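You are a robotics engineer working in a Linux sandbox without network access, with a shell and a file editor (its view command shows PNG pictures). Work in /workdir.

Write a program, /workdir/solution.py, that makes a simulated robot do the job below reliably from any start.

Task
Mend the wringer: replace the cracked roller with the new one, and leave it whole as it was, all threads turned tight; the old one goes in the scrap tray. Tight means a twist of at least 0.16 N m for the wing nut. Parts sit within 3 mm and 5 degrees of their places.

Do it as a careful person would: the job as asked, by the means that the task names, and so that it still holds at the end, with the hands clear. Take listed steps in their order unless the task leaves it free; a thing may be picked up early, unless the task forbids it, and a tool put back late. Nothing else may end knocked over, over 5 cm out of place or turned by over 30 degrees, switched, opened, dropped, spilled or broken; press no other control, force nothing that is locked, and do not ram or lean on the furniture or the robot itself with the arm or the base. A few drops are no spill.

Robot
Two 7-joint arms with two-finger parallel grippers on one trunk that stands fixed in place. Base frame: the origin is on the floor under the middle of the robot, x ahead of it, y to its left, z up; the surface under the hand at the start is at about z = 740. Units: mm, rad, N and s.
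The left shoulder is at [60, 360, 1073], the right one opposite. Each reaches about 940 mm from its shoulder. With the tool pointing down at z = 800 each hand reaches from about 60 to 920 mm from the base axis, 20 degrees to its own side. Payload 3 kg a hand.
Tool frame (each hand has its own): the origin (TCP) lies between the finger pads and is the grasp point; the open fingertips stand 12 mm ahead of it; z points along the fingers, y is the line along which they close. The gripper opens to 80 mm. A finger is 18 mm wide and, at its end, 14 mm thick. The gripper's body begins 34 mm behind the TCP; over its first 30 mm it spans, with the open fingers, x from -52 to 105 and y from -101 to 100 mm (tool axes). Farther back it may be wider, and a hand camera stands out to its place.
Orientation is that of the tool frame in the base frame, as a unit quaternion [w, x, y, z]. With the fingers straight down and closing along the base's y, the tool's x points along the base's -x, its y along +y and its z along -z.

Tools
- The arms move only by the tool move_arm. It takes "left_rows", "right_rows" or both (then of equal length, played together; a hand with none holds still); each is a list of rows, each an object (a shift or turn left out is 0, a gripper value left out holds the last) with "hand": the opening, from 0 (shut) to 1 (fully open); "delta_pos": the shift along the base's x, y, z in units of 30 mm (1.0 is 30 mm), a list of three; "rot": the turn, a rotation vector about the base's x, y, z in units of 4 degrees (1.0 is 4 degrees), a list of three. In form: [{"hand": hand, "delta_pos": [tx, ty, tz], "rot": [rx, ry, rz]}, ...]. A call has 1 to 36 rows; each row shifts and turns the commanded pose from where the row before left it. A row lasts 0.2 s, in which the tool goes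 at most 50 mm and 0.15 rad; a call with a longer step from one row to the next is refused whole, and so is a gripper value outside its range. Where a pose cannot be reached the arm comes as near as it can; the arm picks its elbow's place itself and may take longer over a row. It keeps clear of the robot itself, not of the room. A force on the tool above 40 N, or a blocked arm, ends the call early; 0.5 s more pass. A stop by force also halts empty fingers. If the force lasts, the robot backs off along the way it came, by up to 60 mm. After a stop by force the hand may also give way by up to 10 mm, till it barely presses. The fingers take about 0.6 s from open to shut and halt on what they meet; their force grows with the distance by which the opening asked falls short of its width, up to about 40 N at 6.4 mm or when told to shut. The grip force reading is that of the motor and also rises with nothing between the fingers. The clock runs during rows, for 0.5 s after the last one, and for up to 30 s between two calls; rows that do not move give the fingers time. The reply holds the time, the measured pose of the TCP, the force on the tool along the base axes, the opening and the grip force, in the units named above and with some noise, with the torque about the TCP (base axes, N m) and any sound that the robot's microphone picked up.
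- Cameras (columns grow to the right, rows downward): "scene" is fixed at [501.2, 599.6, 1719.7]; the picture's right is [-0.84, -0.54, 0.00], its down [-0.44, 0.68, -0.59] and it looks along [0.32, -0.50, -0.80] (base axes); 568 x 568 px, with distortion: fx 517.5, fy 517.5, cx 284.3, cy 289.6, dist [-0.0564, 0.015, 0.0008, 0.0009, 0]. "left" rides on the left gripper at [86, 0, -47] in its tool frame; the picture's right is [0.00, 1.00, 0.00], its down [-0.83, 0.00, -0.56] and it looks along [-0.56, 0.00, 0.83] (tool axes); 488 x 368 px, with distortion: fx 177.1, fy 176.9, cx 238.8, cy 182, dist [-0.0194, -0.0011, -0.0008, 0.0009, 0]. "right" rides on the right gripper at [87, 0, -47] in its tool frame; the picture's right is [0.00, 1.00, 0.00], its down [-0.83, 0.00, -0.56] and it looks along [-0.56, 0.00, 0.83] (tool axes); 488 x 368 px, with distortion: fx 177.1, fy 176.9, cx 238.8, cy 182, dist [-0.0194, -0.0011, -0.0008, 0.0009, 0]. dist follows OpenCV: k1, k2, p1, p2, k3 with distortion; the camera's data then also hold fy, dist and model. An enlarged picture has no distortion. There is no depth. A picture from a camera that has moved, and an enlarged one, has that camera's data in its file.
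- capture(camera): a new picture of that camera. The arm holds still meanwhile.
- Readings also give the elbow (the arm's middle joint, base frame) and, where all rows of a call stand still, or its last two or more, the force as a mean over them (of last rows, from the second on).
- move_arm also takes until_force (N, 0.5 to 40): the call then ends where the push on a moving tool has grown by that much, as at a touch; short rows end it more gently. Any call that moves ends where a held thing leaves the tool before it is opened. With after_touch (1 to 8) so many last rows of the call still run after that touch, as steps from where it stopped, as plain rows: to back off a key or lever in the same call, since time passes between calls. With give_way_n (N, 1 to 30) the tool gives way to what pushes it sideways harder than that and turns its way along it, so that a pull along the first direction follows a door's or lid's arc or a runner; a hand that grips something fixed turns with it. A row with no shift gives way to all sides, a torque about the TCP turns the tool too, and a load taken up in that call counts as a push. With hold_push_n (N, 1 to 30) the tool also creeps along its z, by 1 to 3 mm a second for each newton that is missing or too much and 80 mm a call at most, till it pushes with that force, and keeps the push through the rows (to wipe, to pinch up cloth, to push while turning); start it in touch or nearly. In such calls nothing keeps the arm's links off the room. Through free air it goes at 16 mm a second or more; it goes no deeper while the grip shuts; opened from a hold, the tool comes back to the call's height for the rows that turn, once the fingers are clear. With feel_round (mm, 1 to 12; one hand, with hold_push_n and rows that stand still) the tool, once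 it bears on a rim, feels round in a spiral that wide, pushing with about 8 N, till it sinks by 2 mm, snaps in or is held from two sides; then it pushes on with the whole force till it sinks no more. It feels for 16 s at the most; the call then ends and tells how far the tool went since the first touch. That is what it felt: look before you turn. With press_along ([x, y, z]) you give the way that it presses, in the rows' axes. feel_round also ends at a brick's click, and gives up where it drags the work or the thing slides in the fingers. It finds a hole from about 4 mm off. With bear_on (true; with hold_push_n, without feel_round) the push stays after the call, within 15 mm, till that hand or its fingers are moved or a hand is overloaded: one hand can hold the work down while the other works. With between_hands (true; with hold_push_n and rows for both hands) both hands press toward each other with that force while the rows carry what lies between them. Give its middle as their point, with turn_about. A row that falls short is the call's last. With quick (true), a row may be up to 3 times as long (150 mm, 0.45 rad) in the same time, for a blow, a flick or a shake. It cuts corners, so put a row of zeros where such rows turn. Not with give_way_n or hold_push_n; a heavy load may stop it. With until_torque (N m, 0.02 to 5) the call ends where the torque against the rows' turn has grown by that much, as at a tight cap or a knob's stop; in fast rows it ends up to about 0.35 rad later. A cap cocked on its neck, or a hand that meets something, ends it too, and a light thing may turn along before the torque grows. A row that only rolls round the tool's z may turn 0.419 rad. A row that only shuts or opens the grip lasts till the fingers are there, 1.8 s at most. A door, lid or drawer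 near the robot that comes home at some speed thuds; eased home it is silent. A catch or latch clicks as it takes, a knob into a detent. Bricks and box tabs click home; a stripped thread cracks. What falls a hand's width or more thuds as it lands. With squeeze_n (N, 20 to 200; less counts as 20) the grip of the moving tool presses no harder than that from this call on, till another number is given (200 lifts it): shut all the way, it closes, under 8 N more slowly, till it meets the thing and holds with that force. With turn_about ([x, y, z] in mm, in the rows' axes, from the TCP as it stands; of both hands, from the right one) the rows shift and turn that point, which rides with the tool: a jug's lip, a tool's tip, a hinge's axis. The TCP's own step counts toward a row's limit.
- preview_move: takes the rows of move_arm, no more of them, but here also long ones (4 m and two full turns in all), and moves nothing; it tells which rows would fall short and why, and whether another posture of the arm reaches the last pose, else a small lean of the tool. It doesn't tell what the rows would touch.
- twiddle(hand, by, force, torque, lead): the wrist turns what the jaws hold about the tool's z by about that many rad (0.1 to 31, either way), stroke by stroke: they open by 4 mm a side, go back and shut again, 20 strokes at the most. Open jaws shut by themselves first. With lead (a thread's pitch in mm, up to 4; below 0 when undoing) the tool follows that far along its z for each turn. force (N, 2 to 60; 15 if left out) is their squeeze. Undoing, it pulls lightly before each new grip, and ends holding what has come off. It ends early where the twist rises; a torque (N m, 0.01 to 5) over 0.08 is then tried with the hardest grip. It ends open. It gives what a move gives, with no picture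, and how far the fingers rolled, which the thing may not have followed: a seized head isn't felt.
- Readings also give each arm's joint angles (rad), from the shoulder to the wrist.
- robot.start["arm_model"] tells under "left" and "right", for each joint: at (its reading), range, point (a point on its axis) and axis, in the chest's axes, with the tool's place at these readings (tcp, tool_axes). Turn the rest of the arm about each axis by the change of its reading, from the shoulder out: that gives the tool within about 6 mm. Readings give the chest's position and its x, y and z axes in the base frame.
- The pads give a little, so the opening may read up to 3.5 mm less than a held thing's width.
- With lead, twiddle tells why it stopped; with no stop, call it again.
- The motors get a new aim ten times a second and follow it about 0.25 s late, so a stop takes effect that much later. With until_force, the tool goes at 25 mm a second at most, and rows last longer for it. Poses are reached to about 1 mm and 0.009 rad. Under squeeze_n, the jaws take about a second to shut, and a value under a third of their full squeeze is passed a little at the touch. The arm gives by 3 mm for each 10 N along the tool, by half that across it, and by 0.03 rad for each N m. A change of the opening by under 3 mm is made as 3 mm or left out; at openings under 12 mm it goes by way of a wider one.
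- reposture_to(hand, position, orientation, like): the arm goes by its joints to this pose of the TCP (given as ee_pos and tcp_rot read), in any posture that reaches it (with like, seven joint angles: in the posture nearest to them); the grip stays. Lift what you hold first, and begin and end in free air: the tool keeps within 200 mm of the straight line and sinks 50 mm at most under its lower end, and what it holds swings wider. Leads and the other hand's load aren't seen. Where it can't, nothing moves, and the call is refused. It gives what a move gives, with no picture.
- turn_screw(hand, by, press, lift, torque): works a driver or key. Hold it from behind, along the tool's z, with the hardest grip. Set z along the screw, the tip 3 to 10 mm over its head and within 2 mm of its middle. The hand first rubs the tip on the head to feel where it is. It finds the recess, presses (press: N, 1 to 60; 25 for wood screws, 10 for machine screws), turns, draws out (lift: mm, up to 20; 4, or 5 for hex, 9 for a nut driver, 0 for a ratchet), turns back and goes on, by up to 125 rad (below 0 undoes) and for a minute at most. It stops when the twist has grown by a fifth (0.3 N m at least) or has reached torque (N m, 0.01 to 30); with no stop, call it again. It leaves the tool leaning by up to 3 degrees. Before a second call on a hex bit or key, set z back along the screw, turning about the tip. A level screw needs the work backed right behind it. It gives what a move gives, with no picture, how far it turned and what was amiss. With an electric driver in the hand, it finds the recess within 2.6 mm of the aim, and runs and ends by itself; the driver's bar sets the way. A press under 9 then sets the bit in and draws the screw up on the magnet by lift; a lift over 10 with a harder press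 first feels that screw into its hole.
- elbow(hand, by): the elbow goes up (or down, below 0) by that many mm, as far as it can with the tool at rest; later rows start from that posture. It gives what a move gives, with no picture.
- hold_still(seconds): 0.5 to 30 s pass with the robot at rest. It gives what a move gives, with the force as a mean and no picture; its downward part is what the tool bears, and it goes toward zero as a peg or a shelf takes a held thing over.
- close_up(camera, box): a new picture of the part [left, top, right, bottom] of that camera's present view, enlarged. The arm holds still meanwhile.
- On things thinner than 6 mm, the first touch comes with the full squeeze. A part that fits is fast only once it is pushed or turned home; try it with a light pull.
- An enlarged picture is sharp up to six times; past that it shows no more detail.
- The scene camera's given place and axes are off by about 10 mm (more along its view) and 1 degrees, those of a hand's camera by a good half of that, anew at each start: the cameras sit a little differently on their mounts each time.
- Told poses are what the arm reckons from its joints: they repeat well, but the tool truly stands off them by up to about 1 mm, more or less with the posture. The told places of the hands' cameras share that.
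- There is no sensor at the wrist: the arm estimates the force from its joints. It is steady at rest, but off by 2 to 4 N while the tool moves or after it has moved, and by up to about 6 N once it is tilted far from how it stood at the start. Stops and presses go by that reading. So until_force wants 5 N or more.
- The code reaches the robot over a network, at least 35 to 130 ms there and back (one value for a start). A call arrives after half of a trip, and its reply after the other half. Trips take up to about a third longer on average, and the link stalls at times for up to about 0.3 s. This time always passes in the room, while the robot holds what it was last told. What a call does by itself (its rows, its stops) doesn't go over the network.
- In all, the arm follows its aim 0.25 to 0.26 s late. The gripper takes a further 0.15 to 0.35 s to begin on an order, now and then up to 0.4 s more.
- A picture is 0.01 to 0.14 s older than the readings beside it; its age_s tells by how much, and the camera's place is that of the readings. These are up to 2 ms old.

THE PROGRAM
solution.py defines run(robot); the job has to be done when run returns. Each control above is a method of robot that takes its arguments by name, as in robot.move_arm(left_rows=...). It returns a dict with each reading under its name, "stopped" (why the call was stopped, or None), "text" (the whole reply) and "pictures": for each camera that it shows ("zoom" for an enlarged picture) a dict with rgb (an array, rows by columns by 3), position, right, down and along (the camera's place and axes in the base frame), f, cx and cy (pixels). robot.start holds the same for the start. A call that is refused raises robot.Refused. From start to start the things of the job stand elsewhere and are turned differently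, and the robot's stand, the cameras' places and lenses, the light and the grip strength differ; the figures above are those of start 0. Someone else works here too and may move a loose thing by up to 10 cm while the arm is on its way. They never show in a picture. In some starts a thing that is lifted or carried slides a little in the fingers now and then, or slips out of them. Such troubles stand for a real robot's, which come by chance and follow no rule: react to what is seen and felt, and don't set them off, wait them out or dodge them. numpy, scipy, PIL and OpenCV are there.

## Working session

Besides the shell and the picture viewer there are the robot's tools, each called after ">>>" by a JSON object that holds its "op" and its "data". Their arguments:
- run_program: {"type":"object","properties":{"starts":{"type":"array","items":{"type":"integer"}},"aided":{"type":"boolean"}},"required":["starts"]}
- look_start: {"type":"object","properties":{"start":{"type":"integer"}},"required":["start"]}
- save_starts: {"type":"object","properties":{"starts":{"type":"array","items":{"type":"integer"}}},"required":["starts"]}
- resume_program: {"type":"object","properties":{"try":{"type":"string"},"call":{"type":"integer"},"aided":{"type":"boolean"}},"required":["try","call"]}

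Start 0 reads:
time_s: 0.0
left_ee_pos: [592.4, 203.6, 1137.7]
left_tcp_rot: [-0.001, 0.0, 1.0, 0.0]
left_force: [0.0, 0.0, -0.1]
left_ft_torque: [0.01, 0.0, -0.01]
left_finger_gap: 80.0
left_gripper_force: 0.1
left_joint angles: [0.206, -0.017, 0.079, 1.915, 0.002, 1.244, 0.284]
left_elbow: [134.2, 338.0, 1390.0]
right_ee_pos: [632.8, -216.1, 1138.1]
right_tcp_rot: [0.0, 0.0, 1.0, 0.0]
right_force: [0.0, 0.1, 0.1]
right_ft_torque: [0.02, 0.05, 0.04]
right_finger_gap: 80.0
right_gripper_force: 0.1
right_joint angles: [0.164, 0.093, 0.086, 1.778, -0.009, 1.271, 0.251]
right_elbow: [169.1, -335.1, 1379.8]
chest position: [0.1, -0.1, 1073.0]
chest axes: [[1.0, 0.0, 0.0], [0.0, 1.0, 0.0], [0.0, 0.0, 1.0]]
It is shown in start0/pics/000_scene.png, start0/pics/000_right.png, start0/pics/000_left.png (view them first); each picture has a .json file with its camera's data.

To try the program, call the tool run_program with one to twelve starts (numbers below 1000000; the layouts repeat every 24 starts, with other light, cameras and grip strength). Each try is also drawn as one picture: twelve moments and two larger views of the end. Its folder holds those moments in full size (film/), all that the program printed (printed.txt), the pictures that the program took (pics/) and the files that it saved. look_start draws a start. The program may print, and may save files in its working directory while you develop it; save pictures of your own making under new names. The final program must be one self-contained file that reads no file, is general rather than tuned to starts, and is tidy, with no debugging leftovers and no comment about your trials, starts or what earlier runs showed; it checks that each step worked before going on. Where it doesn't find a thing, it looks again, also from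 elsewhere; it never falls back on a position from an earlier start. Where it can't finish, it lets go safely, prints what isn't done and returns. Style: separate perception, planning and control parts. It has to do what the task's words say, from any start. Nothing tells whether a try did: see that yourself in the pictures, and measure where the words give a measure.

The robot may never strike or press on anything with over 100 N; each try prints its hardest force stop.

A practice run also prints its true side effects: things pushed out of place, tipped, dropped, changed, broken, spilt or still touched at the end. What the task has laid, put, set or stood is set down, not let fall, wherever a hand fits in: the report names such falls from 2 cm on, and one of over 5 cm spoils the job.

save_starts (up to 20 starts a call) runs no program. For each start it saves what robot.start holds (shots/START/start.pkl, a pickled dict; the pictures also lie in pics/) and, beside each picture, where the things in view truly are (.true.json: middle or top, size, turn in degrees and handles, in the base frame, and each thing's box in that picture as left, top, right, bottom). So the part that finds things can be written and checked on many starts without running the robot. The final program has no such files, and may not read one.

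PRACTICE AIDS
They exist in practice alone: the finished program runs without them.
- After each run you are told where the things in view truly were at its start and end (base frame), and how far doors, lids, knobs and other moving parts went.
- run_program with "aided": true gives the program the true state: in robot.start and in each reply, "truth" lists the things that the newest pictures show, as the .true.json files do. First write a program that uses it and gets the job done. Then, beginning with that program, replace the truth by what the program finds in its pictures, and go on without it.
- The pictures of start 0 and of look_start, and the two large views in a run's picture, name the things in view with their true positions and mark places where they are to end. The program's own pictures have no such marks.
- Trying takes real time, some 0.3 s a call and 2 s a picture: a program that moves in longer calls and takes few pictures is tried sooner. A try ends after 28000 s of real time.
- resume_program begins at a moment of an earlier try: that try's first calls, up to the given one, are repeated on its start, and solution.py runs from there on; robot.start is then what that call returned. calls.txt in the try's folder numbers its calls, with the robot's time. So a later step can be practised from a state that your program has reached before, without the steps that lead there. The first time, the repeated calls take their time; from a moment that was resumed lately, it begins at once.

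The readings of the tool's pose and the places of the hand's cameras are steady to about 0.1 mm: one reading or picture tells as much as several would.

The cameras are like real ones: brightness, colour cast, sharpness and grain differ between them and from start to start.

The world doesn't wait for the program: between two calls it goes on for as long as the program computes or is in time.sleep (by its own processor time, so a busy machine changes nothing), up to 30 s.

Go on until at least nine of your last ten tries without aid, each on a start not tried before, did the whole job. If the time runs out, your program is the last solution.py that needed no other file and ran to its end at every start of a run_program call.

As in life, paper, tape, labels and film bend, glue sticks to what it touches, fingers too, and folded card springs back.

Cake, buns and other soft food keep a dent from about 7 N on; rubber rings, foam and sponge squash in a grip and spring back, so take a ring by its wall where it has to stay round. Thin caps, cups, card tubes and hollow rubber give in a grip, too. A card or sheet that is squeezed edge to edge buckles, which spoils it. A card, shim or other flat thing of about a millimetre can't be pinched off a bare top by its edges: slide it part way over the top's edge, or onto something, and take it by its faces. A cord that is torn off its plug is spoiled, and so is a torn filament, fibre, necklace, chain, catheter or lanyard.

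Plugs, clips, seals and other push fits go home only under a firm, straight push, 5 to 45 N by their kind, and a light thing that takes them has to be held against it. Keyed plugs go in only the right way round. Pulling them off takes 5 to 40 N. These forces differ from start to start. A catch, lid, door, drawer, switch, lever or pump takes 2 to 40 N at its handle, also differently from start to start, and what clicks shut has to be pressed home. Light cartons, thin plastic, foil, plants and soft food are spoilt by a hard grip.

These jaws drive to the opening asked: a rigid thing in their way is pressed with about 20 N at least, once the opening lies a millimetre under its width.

```bash
cd /workdir; ls -laR . | head -50; cat start0/pics/*.json; nproc; free -g; python3 -V
```

```text
.:
total 16
drwxr-xr-x  4 agent agent 4096 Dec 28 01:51 .
drwxr-xr-x 22 root  root  4096 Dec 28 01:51 ..
drwxr-xr-x  2 agent agent 4096 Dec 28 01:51 pics
drwxr-xr-x  3 agent agent 4096 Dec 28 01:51 start0

./pics:
total 8
drwxr-xr-x 2 agent agent 4096 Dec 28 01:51 .
drwxr-xr-x 4 agent agent 4096 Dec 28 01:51 ..

./start0:
total 12
drwxr-xr-x 3 agent agent 4096 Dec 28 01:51 .
drwxr-xr-x 4 agent agent 4096 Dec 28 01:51 ..
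drwxr-xr-x 2 agent agent 4096 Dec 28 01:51 pics

./start0/pics:
total 1028
drwxr-xr-x 2 agent agent   4096 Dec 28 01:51 .
drwxr-xr-x 3 agent agent   4096 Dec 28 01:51 ..
-rw-r--r-- 1 agent agent    272 Jan  1  1970 000_left.json
-rw-r--r-- 1 agent agent 256256 Jan  1  1970 000_left.png
-rw-r--r-- 1 agent agent    274 Jan  1  1970 000_right.json
-rw-r--r-- 1 agent agent 266943 Jan  1  1970 000_right.png
-rw-r--r-- 1 agent agent    272 Jan  1  1970 000_scene.json
-rw-r--r-- 1 agent agent 500050 Jan  1  1970 000_scene.png
{"position": [506.7, 204.0, 1184.9], "right": [0.0004, 1.0, 0.001], "down": [0.8276, -0.0009, 0.5613], "along": [0.5613, 0.0007, -0.8276], "f": 177.1, "cx": 238.8, "cy": 182.0, "fy": 176.9, "dist": [-0.0194, -0.0011, -0.0008, 0.0009, 0], "model": "radial", "age_s": 0.039}{"position": [545.7, -216.0, 1185.5], "right": [0.0005, 1.0, -0.0001], "down": [0.827, -0.0003, 0.5622], "along": [0.5621, -0.0004, -0.827], "f": 177.1, "cx": 238.8, "cy": 182.0, "fy": 176.9, "dist": [-0.0194, -0.0011, -0.0008, 0.0009, 0], "model": "radial", "age_s": 0.027}{"position": [501.2, 599.6, 1719.7], "right": [-0.8393, -0.5437, 0.0], "down": [-0.4374, 0.6751, -0.594], "along": [0.323, -0.4986, -0.8044], "f": 517.5, "cx": 284.3, "cy": 289.6, "fy": 517.5, "dist": [-0.0564, 0.015, 0.0008, 0.0009, 0], "model": "radial", "age_s": 0.019}2
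               total        used        free      shared  buff/cache   available
Mem:               3           0           3           0           0           3
Swap:              0           0           0
Python 3.13.15
```

View /workdir/start0/pics/000_scene.png

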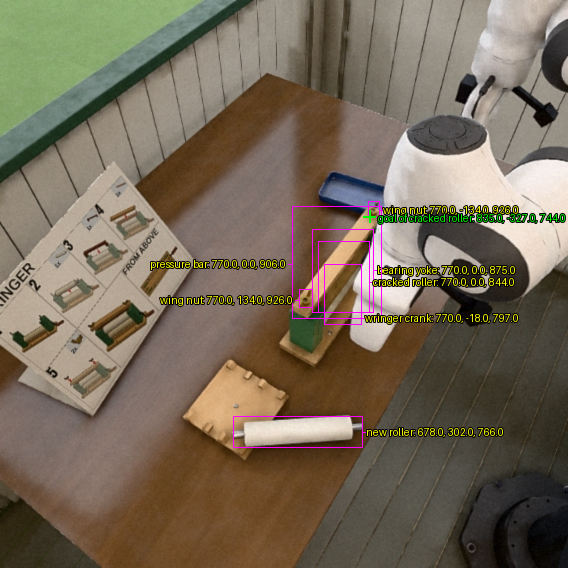

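View /workdir/start0/pics/000_right.png

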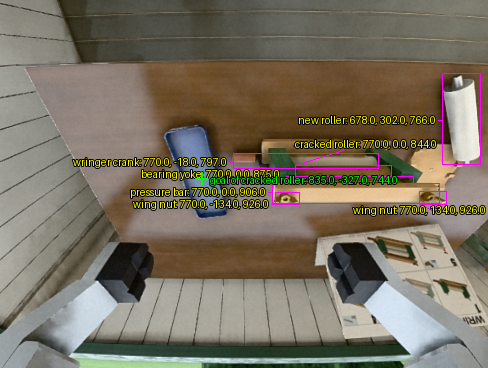

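View /workdir/start0/pics/000_left.png

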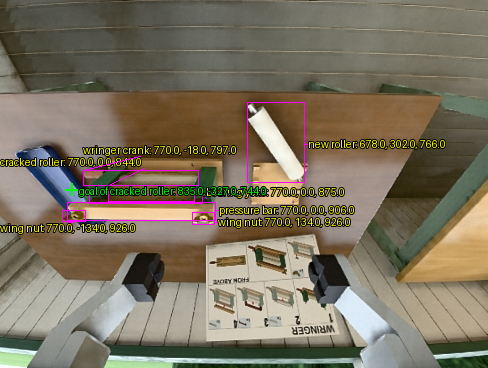

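>>> {"op": "save_starts", "data": {"starts": [0,1,2,3,4,5,6,7,8,9,10,11]}}

```text
shots/0: start.pkl, pics/000_scene.true.json, pics/000_right.true.json, pics/000_left.true.json
shots/1: start.pkl, pics/000_scene.true.json, pics/000_right.true.json, pics/000_left.true.json
shots/2: start.pkl, pics/000_scene.true.json, pics/000_right.true.json, pics/000_left.true.json
shots/3: start.pkl, pics/000_scene.true.json, pics/000_right.true.json, pics/000_left.true.json
shots/4: start.pkl, pics/000_scene.true.json, pics/000_right.true.json, pics/000_left.true.json
shots/5: start.pkl, pics/000_scene.true.json, pics/000_right.true.json, pics/000_left.true.json
shots/6: start.pkl, pics/000_scene.true.json, pics/000_right.true.json, pics/000_left.true.json
shots/7: start.pkl, pics/000_scene.true.json, pics/000_right.true.json, pics/000_left.true.json
shots/8: start.pkl, pics/000_scene.true.json, pics/000_right.true.json, pics/000_left.true.json
shots/9: start.pkl, pics/000_scene.true.json, pics/000_right.true.json, pics/000_left.true.json
shots/10: start.pkl, pics/000_scene.true.json, pics/000_right.true.json, pics/000_left.true.json
shots/11: start.pkl, pics/000_scene.true.json, pics/000_right.true.json, pics/000_left.true.json
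```

>>> {"op": "save_starts", "data": {"starts": [12,13,14,15,16,17,18,19,20,21,22,23]}}

```text
shots/12: start.pkl, pics/000_scene.true.json, pics/000_right.true.json, pics/000_left.true.json
shots/13: start.pkl, pics/000_scene.true.json, pics/000_right.true.json, pics/000_left.true.json
shots/14: start.pkl, pics/000_scene.true.json, pics/000_right.true.json, pics/000_left.true.json
shots/15: start.pkl, pics/000_scene.true.json, pics/000_right.true.json, pics/000_left.true.json
shots/16: start.pkl, pics/000_scene.true.json, pics/000_right.true.json, pics/000_left.true.json
shots/17: start.pkl, pics/000_scene.true.json, pics/000_right.true.json, pics/000_left.true.json
shots/18: start.pkl, pics/000_scene.true.json, pics/000_right.true.json, pics/000_left.true.json
shots/19: start.pkl, pics/000_scene.true.json, pics/000_right.true.json, pics/000_left.true.json
shots/20: start.pkl, pics/000_scene.true.json, pics/000_right.true.json, pics/000_left.true.json
shots/21: start.pkl, pics/000_scene.true.json, pics/000_right.true.json, pics/000_left.true.json
shots/22: start.pkl, pics/000_scene.true.json, pics/000_right.true.json, pics/000_left.true.json
shots/23: start.pkl, pics/000_scene.true.json, pics/000_right.true.json, pics/000_left.true.json
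```

```bash
cd /workdir; ls shots/0 shots/0/pics; cat shots/0/pics/000_scene.true.json; echo; python3 -c "
import pickle
d=pickle.load(open('shots/0/start.pkl','rb'))
for k,v in d.items():
    if k=='pictures':
        for c,p in v.items(): print(c,{a:(b if a!='rgb' else b.shape) for a,b in p.items()})
    else: print(k,repr(v))
"
```

```text
shots/0:
pics
start.pkl

shots/0/pics:
000_left.json
000_left.png
000_left.true.json
000_right.json
000_right.png
000_right.true.json
000_scene.json
000_scene.png
000_scene.true.json
{"time_s": 0.0, "things": [{"name": "new roller", "centre": [678.0, 302.0, 766.0], "size": [244.0, 44.0, 44.0], "yaw": -142.0, "tilt": 36, "foot_top_z": [730.0, 802.0], "box": [233, 416, 362, 447]}, {"name": "bearing yoke", "centre": [770.0, 0.0, 875.0], "size": [246.0, 26.0, 46.0], "yaw": -90.0, "tilt": 0, "foot_top_z": [852.0, 898.0], "box": [312, 229, 373, 312]}, {"name": "pressure bar", "centre": [770.0, 0.0, 906.0], "size": [304.0, 34.0, 16.0], "yaw": -90.0, "tilt": 0, "foot_top_z": [898.0, 914.0], "box": [292, 206, 381, 318]}, {"name": "wing nut", "centre": [770.0, 134.0, 926.0], "size": [42.0, 18.0, 22.0], "yaw": -90.0, "tilt": 0, "foot_top_z": [915.0, 937.0], "box": [299, 289, 312, 307]}, {"name": "wing nut", "centre": [770.0, -134.0, 926.0], "size": [42.0, 18.0, 22.0], "yaw": -90.0, "tilt": 0, "foot_top_z": [915.0, 937.0], "box": [368, 201, 379, 217]}, {"name": "cracked roller", "centre": [770.0, 0.0, 844.0], "size": [244.0, 44.0, 44.0], "yaw": -90.0, "tilt": 0, "foot_top_z": [822.0, 866.0], "box": [318, 241, 369, 312]}, {"name": "scrap", "top": [835.0, -327.0, 744.0], "size": [284.0, 94.0], "yaw": 9.0}, {"name": "wringer crank", "centre": [770.0, -18.0, 797.0], "handles": [[770.0, -200.0, 756.0]], "moves": "turns", "axis": [0.0, -1.0, 0.0],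 "pivot": [770.0, 0.0, 800.0], "now": 0.0, "shut_open": [0.0, 360.0], "box": [324, 264, 361, 324]}]}
stopped None
text 'time_s: 0.0\nleft_ee_pos: [592.4, 203.6, 1137.7]\nleft_tcp_rot: [-0.001, 0.0, 1.0, 0.0]\nleft_force: [0.0, 0.0, -0.1]\nleft_ft_torque: [0.01, 0.0, -0.01]\nleft_finger_gap: 80.0\nleft_gripper_force: 0.1\nleft_joint angles: [0.206, -0.017, 0.079, 1.915, 0.002, 1.244, 0.284]\nleft_elbow: [134.2, 338.0, 1390.0]\nright_ee_pos: [632.8, -216.1, 1138.1]\nright_tcp_rot: [0.0, 0.0, 1.0, 0.0]\nright_force: [0.0, 0.1, 0.1]\nright_ft_torque: [0.02, 0.05, 0.04]\nright_finger_gap: 80.0\nright_gripper_force: 0.1\nright_joint angles: [0.164, 0.093, 0.086, 1.778, -0.009, 1.271, 0.251]\nright_elbow: [169.1, -335.1, 1379.8]\nchest position: [0.1, -0.1, 1073.0]\nchest axes: [[1.0, 0.0, 0.0], [0.0, 1.0, 0.0], [0.0, 0.0, 1.0]]'
time_s 0.0
left_ee_pos [592.4, 203.6, 1137.7]
left_tcp_rot [-0.001, 0.0, 1.0, 0.0]
left_force [0.0, 0.0, -0.1]
left_ft_torque [0.01, 0.0, -0.01]
left_finger_gap 80.0
left_gripper_force 0.1
left_joint angles [0.206, -0.017, 0.079, 1.915, 0.002, 1.244, 0.284]
left_elbow [134.2, 338.0, 1390.0]
right_ee_pos [632.8, -216.1, 1138.1]
right_tcp_rot [0.0, 0.0, 1.0, 0.0]
right_force [0.0, 0.1, 0.1]
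right_ft_torque [0.02, 0.05, 0.04]
right_finger_gap 80.0
right_gripper_force 0.1
right_joint angles [0.164, 0.093, 0.086, 1.778, -0.009, 1.271, 0.251]
right_elbow [169.1, -335.1, 1379.8]
chest position [0.1, -0.1, 1073.0]
chest axes [[1.0, 0.0, 0.0], [0.0, 1.0, 0.0], [0.0, 0.0, 1.0]]
scene {'position': array([ 501.2,  599.6, 1719.7]), 'right': array([-0.8393, -0.5437,  0.    ]), 'down': array([-0.4374,  0.6751, -0.594 ]), 'along': array([ 0.323 , -0.4986, -0.8044]), 'f': 517.5, 'cx': 284.3, 'cy': 289.6, 'fy': 517.5, 'dist': array([-0.0564,  0.015 ,  0.0008,  0.0009,  0.    ]), 'model': 'radial', 'age_s': 0.019, 'rgb': (568, 568, 3)}
right {'position': array([ 545.7, -216. , 1185.5]), 'right': array([ 5.e-04,  1.e+00, -1.e-04]), 'down': array([ 8.270e-01, -3.000e-04,  5.622e-01]), 'along': array([ 5.621e-01, -4.000e-04, -8.270e-01]), 'f': 177.1, 'cx': 238.8, 'cy': 182.0, 'fy': 176.9, 'dist': array([-0.0194, -0.0011, -0.0008,  0.0009,  0.    ]), 'model': 'radial', 'age_s': 0.027, 'rgb': (368, 488, 3)}
left {'position': array([ 506.7,  204. , 1184.9]), 'right': array([4.e-04, 1.e+00, 1.e-03]), 'down': array([ 0.8276, -0.0009,  0.5613]), 'along': array([ 5.613e-01,  7.000e-04, -8.276e-01]), 'f': 177.1, 'cx': 238.8, 'cy': 182.0, 'fy': 176.9, 'dist': array([-0.0194, -0.0011, -0.0008,  0.0009,  0.    ]), 'model': 'radial', 'age_s': 0.039, 'rgb': (368, 488, 3)}
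arm_model {'left': {'at': [0.20612, -0.01693, 0.07924, 1.9155, 0.00157, 1.24442, 0.28501], 'range': [[-2.86234, 2.86234], [-1.72788, 1.72788], [-2.86234, 2.86234], [0.10472, 3.03687], [-2.86234, 2.86234], [-0.57596, 3.12414], [-3.64774, 2.07694]], 'point': [[60.0, 360.0, 0.0], [60.0, 360.0, 0.0], [54.8, 361.1, 316.0], [133.9, 337.9, 317.3], [508.3, 228.1, 271.8], [508.3, 228.1, 271.8], [592.6, 203.4, 164.7]], 'axis': [[0.0, 0.0, -1.0], [0.2047, 0.9788, 0.0], [0.0166, -0.0035, -0.9999], [0.2815, 0.9596, 0.0013], [-0.9086, 0.2661, 0.322], [0.281, 0.9597, -0.0001], [0.0015, -0.0003, 1.0]], 'slides': [False, False, False, False, False, False, False], 'tcp': [592.4, 203.5, 64.7], 'tool_axes': [[-1.0, -0.0001, 0.0015], [-0.0001, 1.0, 0.0003], [-0.0015, 0.0003, -1.0]]}, 'right': {'at': [0.16406, 0.09303, 0.0857, 1.77797, -0.00855, 1.27112, 0.25185], 'range': [[-2.86234, 2.86234], [-1.72788, 1.72788], [-2.86234, 2.86234], [0.10472, 3.03687], [-2.86234, 2.86234], [-0.57596, 3.12414], [-3.64774, 2.07694]], 'point': [[60.0, -360.0, 0.0], [60.0, -360.0, 0.0], [89.0, -355.2, 314.6], [168.6, -334.9, 307.0], [547.6, -238.0, 272.3], [547.6, -238.0, 272.3], [632.8, -216.1, 165.3]], 'axis': [[0.0, 0.0, 1.0], [-0.1634, 0.9866, 0.0], [0.0917, 0.0152, 0.9957], [-0.2469, 0.969, 0.008], [0.9252, 0.2382, -0.2955], [-0.2494, 0.9684, -0.0002], [-0.0002, -0.0003, -1.0]], 'slides': [False, False, False, False, False, False, False], 'tcp': [632.8, -216.1, 65.3], 'tool_axes': [[-1.0, -0.0001, 0.0002], [-0.0001, 1.0, -0.0003], [-0.0002, -0.0003, -1.0]]}}
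```

```bash
cd /workdir; cat > tab.py <<'E'
import json,glob,pickle,sys
for s in range(24):
    th={}
    for c in ['scene','left','right']:
        for t in json.load(open(f'shots/{s}/pics/000_{c}.true.json'))['things']:
            k=(t['name'],tuple(t.get('centre',t.get('top'))))
            th[k]=t
    d=pickle.load(open(f'shots/{s}/start.pkl','rb'))
    print('---',s,d['left_ee_pos'],d['right_ee_pos'],d['chest position'],d['pictures']['scene']['position'])
    for k,t in sorted(th.items()):
        print('   ',k,t.get('size'),t.get('yaw'),t.get('tilt'),t.get('handles',''),t.get('now',''))
E
python3 tab.py
```

```text
--- 0 [592.4, 203.6, 1137.7] [632.8, -216.1, 1138.1] [0.1, -0.1, 1073.0] [ 501.2  599.6 1719.7]
    ('bearing yoke', (770.0, 0.0, 875.0)) [246.0, 26.0, 46.0] -90.0 0  
    ('cracked roller', (770.0, 0.0, 844.0)) [244.0, 44.0, 44.0] -90.0 0  
    ('new roller', (678.0, 302.0, 766.0)) [244.0, 44.0, 44.0] -142.0 36  
    ('pressure bar', (770.0, 0.0, 906.0)) [304.0, 34.0, 16.0] -90.0 0  
    ('scrap', (835.0, -327.0, 744.0)) [284.0, 94.0] 9.0 None  
    ('wing nut', (770.0, -134.0, 926.0)) [42.0, 18.0, 22.0] -90.0 0  
    ('wing nut', (770.0, 134.0, 926.0)) [42.0, 18.0, 22.0] -90.0 0  
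    ('wringer crank', (770.0, -18.0, 797.0)) None None None [[770.0, -200.0, 756.0]] 0.0
--- 1 [550.6, 166.2, 1139.6] [580.5, -249.3, 1213.0] [0.1, 0.0, 1073.1] [ 414.1  737.4 1594.5]
    ('bearing yoke', (720.0, 0.0, 875.0)) [246.0, 26.0, 46.0] -90.0 0  
    ('cracked roller', (720.0, 0.0, 844.0)) [244.0, 44.0, 44.0] -90.0 0  
    ('new roller', (595.0, 209.0, 762.0)) [244.0, 44.0, 44.0] 73.0 0  
    ('pressure bar', (720.0, 0.0, 906.0)) [304.0, 34.0, 16.0] -90.0 0  
    ('scrap', (790.0, -268.0, 744.0)) [284.0, 94.0] 19.0 None  
    ('wing nut', (720.0, -134.0, 926.0)) [42.0, 18.0, 22.0] -90.0 0  
    ('wing nut', (720.0, 134.0, 926.0)) [42.0, 18.0, 22.0] -90.0 0  
    ('wringer crank', (720.0, -18.0, 797.0)) None None None [[720.0, -200.0, 756.0]] 0.0
--- 2 [631.6, 258.5, 1125.3] [518.1, -152.0, 1135.2] [-0.1, 0.2, 1073.0] [ 666.4 1193.1 1773.6]
    ('bearing yoke', (770.0, 50.0, 875.0)) [246.0, 26.0, 46.0] -90.0 0  
    ('cracked roller', (770.0, 50.0, 844.0)) [244.0, 44.0, 44.0] -90.0 0  
    ('new roller', (576.0, 403.0, 762.0)) [244.0, 44.0, 44.0] -85.0 32  
    ('pressure bar', (770.0, 50.0, 906.0)) [304.0, 34.0, 16.0] -90.0 0  
    ('scrap', (773.0, -282.0, 744.0)) [284.0, 94.0] 5.0 None  
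    ('wing nut', (770.0, -84.0, 926.0)) [42.0, 18.0, 22.0] -90.0 0  
    ('wing nut', (770.0, 184.0, 926.0)) [42.0, 18.0, 22.0] -90.0 0  
    ('wringer crank', (770.0, 32.0, 797.0)) None None None [[770.0, -150.0, 756.0]] 0.0
--- 3 [598.3, 275.2, 1202.1] [648.3, -236.5, 1124.7] [-0.0, 0.0, 1072.8] [ 679.3 1048.9 1864.2]
    ('bearing yoke', (720.0, 0.0, 875.0)) [246.0, 26.0, 46.0] -90.0 0  
    ('cracked roller', (720.0, 0.0, 844.0)) [244.0, 44.0, 44.0] -90.0 0  
    ('new roller', (701.0, 194.0, 762.0)) [244.0, 44.0, 44.0] 10.0 0  
    ('pressure bar', (720.0, 0.0, 906.0)) [304.0, 34.0, 16.0] -90.0 0  
    ('scrap', (860.0, -235.0, 744.0)) [284.0, 94.0] 30.0 None  
    ('scrap tray', (860.0, -235.0, 752.0)) [290.0, 100.0, 25.0] 30.0 0  
    ('wing nut', (720.0, -134.0, 926.0)) [42.0, 18.0, 22.0] -90.0 0  
    ('wing nut', (720.0, 134.0, 926.0)) [42.0, 18.0, 22.0] -90.0 0  
    ('wringer crank', (720.0, -18.0, 797.0)) None None None [[720.0, -200.0, 756.0]] 0.0
--- 4 [632.9, 261.8, 1176.1] [635.0, -259.4, 1191.8] [-0.1, -0.0, 1073.1] [ 658.1  786.5 1566.8]
    ('bearing yoke', (770.0, 0.0, 875.0)) [246.0, 26.0, 46.0] -90.0 0  
    ('cracked roller', (770.0, 0.0, 844.0)) [244.0, 44.0, 44.0] -90.0 0  
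    ('new roller', (848.0, 334.0, 770.0)) [244.0, 44.0, 44.0] -13.0 124  
    ('pressure bar', (770.0, 0.0, 906.0)) [304.0, 34.0, 16.0] -90.0 0  
    ('scrap', (894.0, -289.0, 744.0)) [284.0, 94.0] 2.0 None  
    ('wing nut', (770.0, -134.0, 926.0)) [42.0, 18.0, 22.0] -90.0 0  
    ('wing nut', (770.0, 134.0, 926.0)) [42.0, 18.0, 22.0] -90.0 0  
--- 5 [495.1, 280.5, 1219.1] [500.0, -197.2, 1192.3] [-0.0, 0.2, 1073.0] [ 482.6  651.9 1720.4]
    ('bearing yoke', (720.0, 50.0, 875.0)) [246.0, 26.0, 46.0] -90.0 0  
    ('cracked roller', (720.0, 50.0, 844.0)) [244.0, 44.0, 44.0] -90.0 0  
    ('new roller', (820.0, 344.0, 770.0)) [244.0, 44.0, 44.0] -23.0 0  
    ('pressure bar', (720.0, 50.0, 906.0)) [304.0, 34.0, 16.0] -90.0 0  
    ('scrap', (781.0, -323.0, 744.0)) [284.0, 94.0] 6.0 None  
    ('wing nut', (720.0, -84.0, 926.0)) [42.0, 18.0, 22.0] -90.0 0  
    ('wing nut', (720.0, 184.0, 926.0)) [42.0, 18.0, 22.0] -90.0 0  
--- 6 [573.0, 290.1, 1130.9] [627.2, -296.9, 1179.5] [-0.1, -0.1, 1072.9] [ 558.5  445.5 1917.1]
    ('bearing yoke', (770.0, 50.0, 875.0)) [246.0, 26.0, 46.0] -90.0 0  
    ('cracked roller', (770.0, 50.0, 844.0)) [244.0, 44.0, 44.0] -90.0 0  
    ('new roller', (737.0, 338.0, 770.0)) [244.0, 44.0, 44.0] 8.0 0  
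    ('pressure bar', (770.0, 50.0, 906.0)) [304.0, 34.0, 16.0] -90.0 0  
    ('scrap', (815.0, -291.0, 744.0)) [284.0, 94.0] -5.0 None  
    ('wing nut', (770.0, -84.0, 926.0)) [42.0, 18.0, 22.0] -90.0 0  
    ('wing nut', (770.0, 184.0, 926.0)) [42.0, 18.0, 22.0] -90.0 0  
--- 7 [582.1, 238.2, 1123.8] [486.5, -317.3, 1150.8] [0.1, -0.2, 1072.9] [ 462.9 -666.9 1695.6]
    ('bearing yoke', (720.0, -50.0, 875.0)) [246.0, 26.0, 46.0] -90.0 0  
    ('cracked roller', (720.0, -50.0, 844.0)) [244.0, 44.0, 44.0] -90.0 0  
    ('new roller', (635.0, 178.0, 762.0)) [244.0, 44.0, 44.0] 161.0 0  
    ('pressure bar', (720.0, -50.0, 906.0)) [304.0, 34.0, 16.0] -90.0 0  
    ('scrap', (833.0, -382.0, 744.0)) [284.0, 94.0] 14.0 None  
    ('wing nut', (720.0, -184.0, 926.0)) [42.0, 18.0, 22.0] -90.0 0  
    ('wing nut', (720.0, 84.0, 926.0)) [42.0, 18.0, 22.0] -90.0 0  
--- 8 [629.0, 203.7, 1216.3] [556.7, -189.1, 1215.5] [0.0, -0.0, 1072.9] [ 475.4 -690.6 1574.4]
    ('bearing yoke', (720.0, 0.0, 875.0)) [246.0, 26.0, 46.0] -90.0 0  
    ('cracked roller', (720.0, 0.0, 844.0)) [244.0, 44.0, 44.0] -90.0 0  
    ('new roller', (838.0, 200.0, 762.0)) [244.0, 44.0, 44.0] 1.0 0  
    ('pressure bar', (720.0, 0.0, 906.0)) [304.0, 34.0, 16.0] -90.0 0  
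    ('scrap', (689.0, -325.0, 744.0)) [284.0, 94.0] 11.0 None  
    ('wing nut', (720.0, -134.0, 926.0)) [42.0, 18.0, 22.0] -90.0 0  
    ('wing nut', (720.0, 134.0, 926.0)) [42.0, 18.0, 22.0] -90.0 0  
--- 9 [609.0, 241.9, 1132.3] [456.1, -247.3, 1148.6] [-0.0, 0.2, 1073.2] [ 814.3  883.3 1500.8]
    ('bearing yoke', (720.0, -50.0, 875.0)) [246.0, 26.0, 46.0] -90.0 0  
    ('cracked roller', (720.0, -50.0, 844.0)) [244.0, 44.0, 44.0] -90.0 0  
    ('new roller', (711.0, 282.0, 770.0)) [244.0, 44.0, 44.0] 21.0 0  
    ('pressure bar', (720.0, -50.0, 906.0)) [304.0, 34.0, 16.0] -90.0 0  
    ('scrap', (837.0, -385.0, 744.0)) [284.0, 94.0] -1.0 None  
    ('wing nut', (720.0, -184.0, 926.0)) [42.0, 18.0, 22.0] -90.0 0  
    ('wing nut', (720.0, 84.0, 926.0)) [42.0, 18.0, 22.0] -90.0 0  
--- 10 [573.5, 366.9, 1199.6] [507.3, -233.2, 1172.5] [0.1, -0.2, 1072.9] [ 476.5 1158.5 1837.2]
    ('bearing yoke', (770.0, 50.0, 875.0)) [246.0, 26.0, 46.0] -90.0 0  
    ('cracked roller', (770.0, 50.0, 844.0)) [244.0, 44.0, 44.0] -90.0 0  
    ('new roller', (696.0, 404.0, 762.0)) [244.0, 44.0, 44.0] 78.0 0  
    ('pressure bar', (770.0, 50.0, 906.0)) [304.0, 34.0, 16.0] -90.0 0  
    ('scrap', (820.0, -282.0, 744.0)) [284.0, 94.0] -25.0 None  
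    ('wing nut', (770.0, -84.0, 926.0)) [42.0, 18.0, 22.0] -90.0 0  
    ('wing nut', (770.0, 184.0, 926.0)) [42.0, 18.0, 22.0] -90.0 0  
--- 11 [590.6, 203.6, 1151.9] [580.6, -220.6, 1201.8] [0.0, -0.0, 1073.0] [ 615.5  886.7 1566.2]
    ('bearing yoke', (720.0, 0.0, 875.0)) [246.0, 26.0, 46.0] -90.0 0  
    ('cracked roller', (720.0, 0.0, 844.0)) [244.0, 44.0, 44.0] -90.0 0  
    ('new roller', (627.0, 331.0, 762.0)) [244.0, 44.0, 44.0] 107.0 0  
    ('pressure bar', (720.0, 0.0, 906.0)) [304.0, 34.0, 16.0] -90.0 0  
    ('scrap', (706.0, -369.0, 744.0)) [284.0, 94.0] -2.0 None  
    ('wing nut', (720.0, -134.0, 926.0)) [42.0, 18.0, 22.0] -90.0 0  
    ('wing nut', (720.0, 134.0, 926.0)) [42.0, 18.0, 22.0] -90.0 0  
    ('wringer crank', (720.0, -18.0, 797.0)) None None None [[720.0, -200.0, 756.0]] 0.0
--- 12 [549.4, 222.1, 1176.4] [495.0, -149.2, 1200.6] [0.1, -0.2, 1073.0] [ 878.2 1137.2 1818.7]
    ('bearing yoke', (770.0, 50.0, 875.0)) [246.0, 26.0, 46.0] -90.0 0  
    ('cracked roller', (770.0, 50.0, 844.0)) [244.0, 44.0, 44.0] -90.0 0  
    ('new roller', (850.0, 290.0, 770.0)) [244.0, 44.0, 44.0] -81.0 5  
    ('pressure bar', (770.0, 50.0, 906.0)) [304.0, 34.0, 16.0] -90.0 0  
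    ('scrap', (853.0, -316.0, 744.0)) [284.0, 94.0] -5.0 None  
    ('wing nut', (770.0, -84.0, 926.0)) [42.0, 18.0, 22.0] -90.0 0  
    ('wing nut', (770.0, 184.0, 926.0)) [42.0, 18.0, 22.0] -90.0 0  
--- 13 [469.5, 283.7, 1130.0] [513.8, -132.2, 1125.9] [0.1, 0.1, 1073.1] [ 371.2  764.1 1731.5]
    ('bearing yoke', (720.0, 100.0, 875.0)) [246.0, 26.0, 46.0] -90.0 0  
    ('cracked roller', (720.0, 100.0, 844.0)) [244.0, 44.0, 44.0] -90.0 0  
    ('new roller', (639.0, 444.0, 767.0)) [244.0, 44.0, 44.0] 134.0 68  
    ('pressure bar', (720.0, 100.0, 906.0)) [304.0, 34.0, 16.0] -90.0 0  
    ('scrap', (736.0, -223.0, 744.0)) [284.0, 94.0] -14.0 None  
    ('scrap tray', (736.0, -223.0, 752.0)) [290.0, 100.0, 25.0] -14.0 0  
    ('wing nut', (720.0, -34.0, 926.0)) [42.0, 18.0, 22.0] -90.0 0  
    ('wing nut', (720.0, 234.0, 926.0)) [42.0, 18.0, 22.0] -90.0 0  
    ('wringer crank', (720.0, 82.0, 797.0)) None None None [[720.0, -100.0, 756.0]] 0.0
--- 14 [579.2, 117.8, 1214.3] [564.6, -336.5, 1154.5] [0.1, -0.0, 1073.0] [ 267.1  927.5 1678.2]
    ('bearing yoke', (720.0, -100.0, 875.0)) [246.0, 26.0, 46.0] -90.0 0  
    ('cracked roller', (720.0, -100.0, 844.0)) [244.0, 44.0, 44.0] -90.0 0  
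    ('new roller', (638.0, 41.0, 762.0)) [244.0, 44.0, 44.0] 97.0 0  
    ('pressure bar', (720.0, -100.0, 906.0)) [304.0, 34.0, 16.0] -90.0 0  
    ('scrap', (688.0, -405.0, 744.0)) [284.0, 94.0] -16.0 None  
    ('scrap tray', (688.0, -405.0, 752.0)) [290.0, 100.0, 25.0] -16.0 0  
    ('wing nut', (720.0, -234.0, 926.0)) [42.0, 18.0, 22.0] -90.0 0  
    ('wing nut', (720.0, 34.0, 926.0)) [42.0, 18.0, 22.0] -90.0 0  
    ('wringer crank', (720.0, -118.0, 797.0)) None None None [[720.0, -300.0, 756.0]] 0.0
--- 15 [497.0, 251.1, 1161.5] [566.5, -237.0, 1196.7] [0.2, -0.1, 1073.0] [ 541.2  729.2 1831.2]
    ('bearing yoke', (720.0, 50.0, 875.0)) [246.0, 26.0, 46.0] -90.0 0  
    ('cracked roller', (720.0, 50.0, 844.0)) [244.0, 44.0, 44.0] -90.0 0  
    ('new roller', (629.0, 483.0, 762.0)) [244.0, 44.0, 44.0] 73.0 0  
    ('pressure bar', (720.0, 50.0, 906.0)) [304.0, 34.0, 16.0] -90.0 0  
    ('scrap', (841.0, -309.0, 744.0)) [284.0, 94.0] -17.0 None  
    ('wing nut', (720.0, -84.0, 926.0)) [42.0, 18.0, 22.0] -90.0 0  
    ('wing nut', (720.0, 184.0, 926.0)) [42.0, 18.0, 22.0] -90.0 0  
--- 16 [607.7, 205.3, 1140.1] [533.2, -216.9, 1146.5] [0.1, 0.1, 1073.0] [  65.9  855.  1739.3]
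    ('bearing yoke', (720.0, -50.0, 875.0)) [246.0, 26.0, 46.0] -90.0 0  
    ('cracked roller', (720.0, -50.0, 844.0)) [244.0, 44.0, 44.0] -90.0 0  
    ('new roller', (725.0, 363.0, 769.0)) [244.0, 44.0, 44.0] 81.0 6  
    ('pressure bar', (720.0, -50.0, 906.0)) [304.0, 34.0, 16.0] -90.0 0  
    ('scrap', (771.0, -373.0, 744.0)) [284.0, 94.0] 24.0 None  
    ('wing nut', (720.0, -184.0, 926.0)) [42.0, 18.0, 22.0] -90.0 0  
    ('wing nut', (720.0, 84.0, 926.0)) [42.0, 18.0, 22.0] -90.0 0  
    ('wringer crank', (720.0, -68.0, 797.0)) None None None [[720.0, -250.0, 756.0]] 0.0
--- 17 [588.5, 101.6, 1113.8] [554.9, -325.0, 1176.1] [0.1, -0.2, 1072.8] [ 550.2 -763.7 1613.3]
    ('bearing yoke', (720.0, -100.0, 875.0)) [246.0, 26.0, 46.0] -90.0 0  
    ('cracked roller', (720.0, -100.0, 844.0)) [244.0, 44.0, 44.0] -90.0 0  
    ('new roller', (670.0, 128.0, 762.0)) [244.0, 44.0, 44.0] -7.0 92  
    ('pressure bar', (720.0, -100.0, 906.0)) [304.0, 34.0, 16.0] -90.0 0  
    ('scrap', (712.0, -394.0, 744.0)) [284.0, 94.0] 8.0 None  
    ('wing nut', (720.0, -234.0, 926.0)) [42.0, 18.0, 22.0] -90.0 0  
    ('wing nut', (720.0, 34.0, 926.0)) [42.0, 18.0, 22.0] -90.0 0  
    ('wringer crank', (720.0, -118.0, 797.0)) None None None [[720.0, -300.0, 756.0]] 0.0
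--- 18 [484.2, 170.1, 1117.9] [528.6, -320.2, 1212.9] [0.1, -0.1, 1073.2] [ 446.5  596.2 1781.7]
    ('bearing yoke', (720.0, -50.0, 875.0)) [246.0, 26.0, 46.0] -90.0 0  
    ('cracked roller', (720.0, -50.0, 844.0)) [244.0, 44.0, 44.0] -90.0 0  
    ('new roller', (574.0, 314.0, 762.0)) [244.0, 44.0, 44.0] 87.0 95  
    ('pressure bar', (720.0, -50.0, 906.0)) [304.0, 34.0, 16.0] -90.0 0  
    ('scrap', (795.0, -366.0, 744.0)) [284.0, 94.0] -5.0 None  
    ('wing nut', (720.0, -184.0, 926.0)) [42.0, 18.0, 22.0] -90.0 0  
    ('wing nut', (720.0, 84.0, 926.0)) [42.0, 18.0, 22.0] -90.0 0  
--- 19 [511.3, 197.7, 1136.3] [577.8, -237.5, 1148.7] [-0.1, 0.1, 1073.0] [ 458.2  442.6 1781.4]
    ('bearing yoke', (770.0, -50.0, 875.0)) [246.0, 26.0, 46.0] -90.0 0  
    ('cracked roller', (770.0, -50.0, 844.0)) [244.0, 44.0, 44.0] -90.0 0  
    ('new roller', (705.0, 256.0, 768.0)) [244.0, 44.0, 44.0] 165.0 35  
    ('pressure bar', (770.0, -50.0, 906.0)) [304.0, 34.0, 16.0] -90.0 0  
    ('scrap', (773.0, -372.0, 744.0)) [284.0, 94.0] -11.0 None  
    ('wing nut', (770.0, -184.0, 926.0)) [42.0, 18.0, 22.0] -90.0 0  
    ('wing nut', (770.0, 84.0, 926.0)) [42.0, 18.0, 22.0] -90.0 0  
    ('wringer crank', (770.0, -68.0, 797.0)) None None None [[770.0, -250.0, 756.0]] 0.0
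--- 20 [519.7, 172.7, 1173.7] [479.6, -323.3, 1123.8] [0.1, 0.0, 1073.2] [ 498.   485.8 1734.2]
    ('bearing yoke', (720.0, -100.0, 875.0)) [246.0, 26.0, 46.0] -90.0 0  
    ('cracked roller', (720.0, -100.0, 844.0)) [244.0, 44.0, 44.0] -90.0 0  
    ('new roller', (636.0, 220.0, 767.0)) [244.0, 44.0, 44.0] -30.0 35  
    ('pressure bar', (720.0, -100.0, 906.0)) [304.0, 34.0, 16.0] -90.0 0  
    ('scrap', (694.0, -395.0, 744.0)) [284.0, 94.0] -16.0 None  
    ('scrap tray', (694.0, -395.0, 752.0)) [290.0, 100.0, 25.0] -16.0 0  
    ('wing nut', (720.0, -234.0, 926.0)) [42.0, 18.0, 22.0] -90.0 0  
    ('wing nut', (720.0, 34.0, 926.0)) [42.0, 18.0, 22.0] -90.0 0  
--- 21 [579.2, 119.5, 1193.2] [456.7, -239.7, 1201.5] [-0.1, 0.1, 1073.1] [ 298.6 -966.3 1836.6]
    ('bearing yoke', (720.0, -100.0, 875.0)) [246.0, 26.0, 46.0] -90.0 0  
    ('cracked roller', (720.0, -100.0, 844.0)) [244.0, 44.0, 44.0] -90.0 0  
    ('new roller', (684.0, 89.0, 762.0)) [244.0, 44.0, 44.0] 22.0 0  
    ('pressure bar', (720.0, -100.0, 906.0)) [304.0, 34.0, 16.0] -90.0 0  
    ('scrap', (753.0, -436.0, 744.0)) [284.0, 94.0] 10.0 None  
    ('wing nut', (720.0, -234.0, 926.0)) [42.0, 18.0, 22.0] -90.0 0  
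    ('wing nut', (720.0, 34.0, 926.0)) [42.0, 18.0, 22.0] -90.0 0  
--- 22 [552.8, 157.9, 1213.4] [444.4, -265.8, 1115.9] [-0.0, -0.0, 1073.1] [ 395.3  674.5 1520.6]
    ('bearing yoke', (720.0, -50.0, 875.0)) [246.0, 26.0, 46.0] -90.0 0  
    ('cracked roller', (720.0, -50.0, 844.0)) [244.0, 44.0, 44.0] -90.0 0  
    ('new roller', (811.0, 281.0, 770.0)) [244.0, 44.0, 44.0] -166.0 0  
    ('pressure bar', (720.0, -50.0, 906.0)) [304.0, 34.0, 16.0] -90.0 0  
    ('scrap', (712.0, -391.0, 744.0)) [284.0, 94.0] -28.0 None  
    ('wing nut', (720.0, -184.0, 926.0)) [42.0, 18.0, 22.0] -90.0 0  
    ('wing nut', (720.0, 84.0, 926.0)) [42.0, 18.0, 22.0] -90.0 0  
--- 23 [503.0, 225.4, 1129.7] [454.6, -276.1, 1176.0] [0.0, 0.1, 1073.1] [ 578.4  631.7 1740.8]
    ('bearing yoke', (720.0, -50.0, 875.0)) [246.0, 26.0, 46.0] -90.0 0  
    ('cracked roller', (720.0, -50.0, 844.0)) [244.0, 44.0, 44.0] -90.0 0  
    ('new roller', (790.0, 278.0, 770.0)) [244.0, 44.0, 44.0] 0.0 0  
    ('pressure bar', (720.0, -50.0, 906.0)) [304.0, 34.0, 16.0] -90.0 0  
    ('scrap', (788.0, -403.0, 744.0)) [284.0, 94.0] -1.0 None  
    ('wing nut', (720.0, -184.0, 926.0)) [42.0, 18.0, 22.0] -90.0 0  
    ('wing nut', (720.0, 84.0, 926.0)) [42.0, 18.0, 22.0] -90.0 0  
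```

```bash
cd /workdir; mkdir -p v; python3 -c "
from PIL import Image
import pickle
for g in range(2):
    im=Image.new('RGB',(568*4,568*3))
    for i in range(12):
        d=pickle.load(open(f'shots/{g*12+i}/start.pkl','rb'))
        im.paste(Image.fromarray(d['pictures']['scene']['rgb']),(568*(i%4),568*(i//4)))
    im.save(f'v/scenes{g}.png')
"
```

```text
(no output)
```

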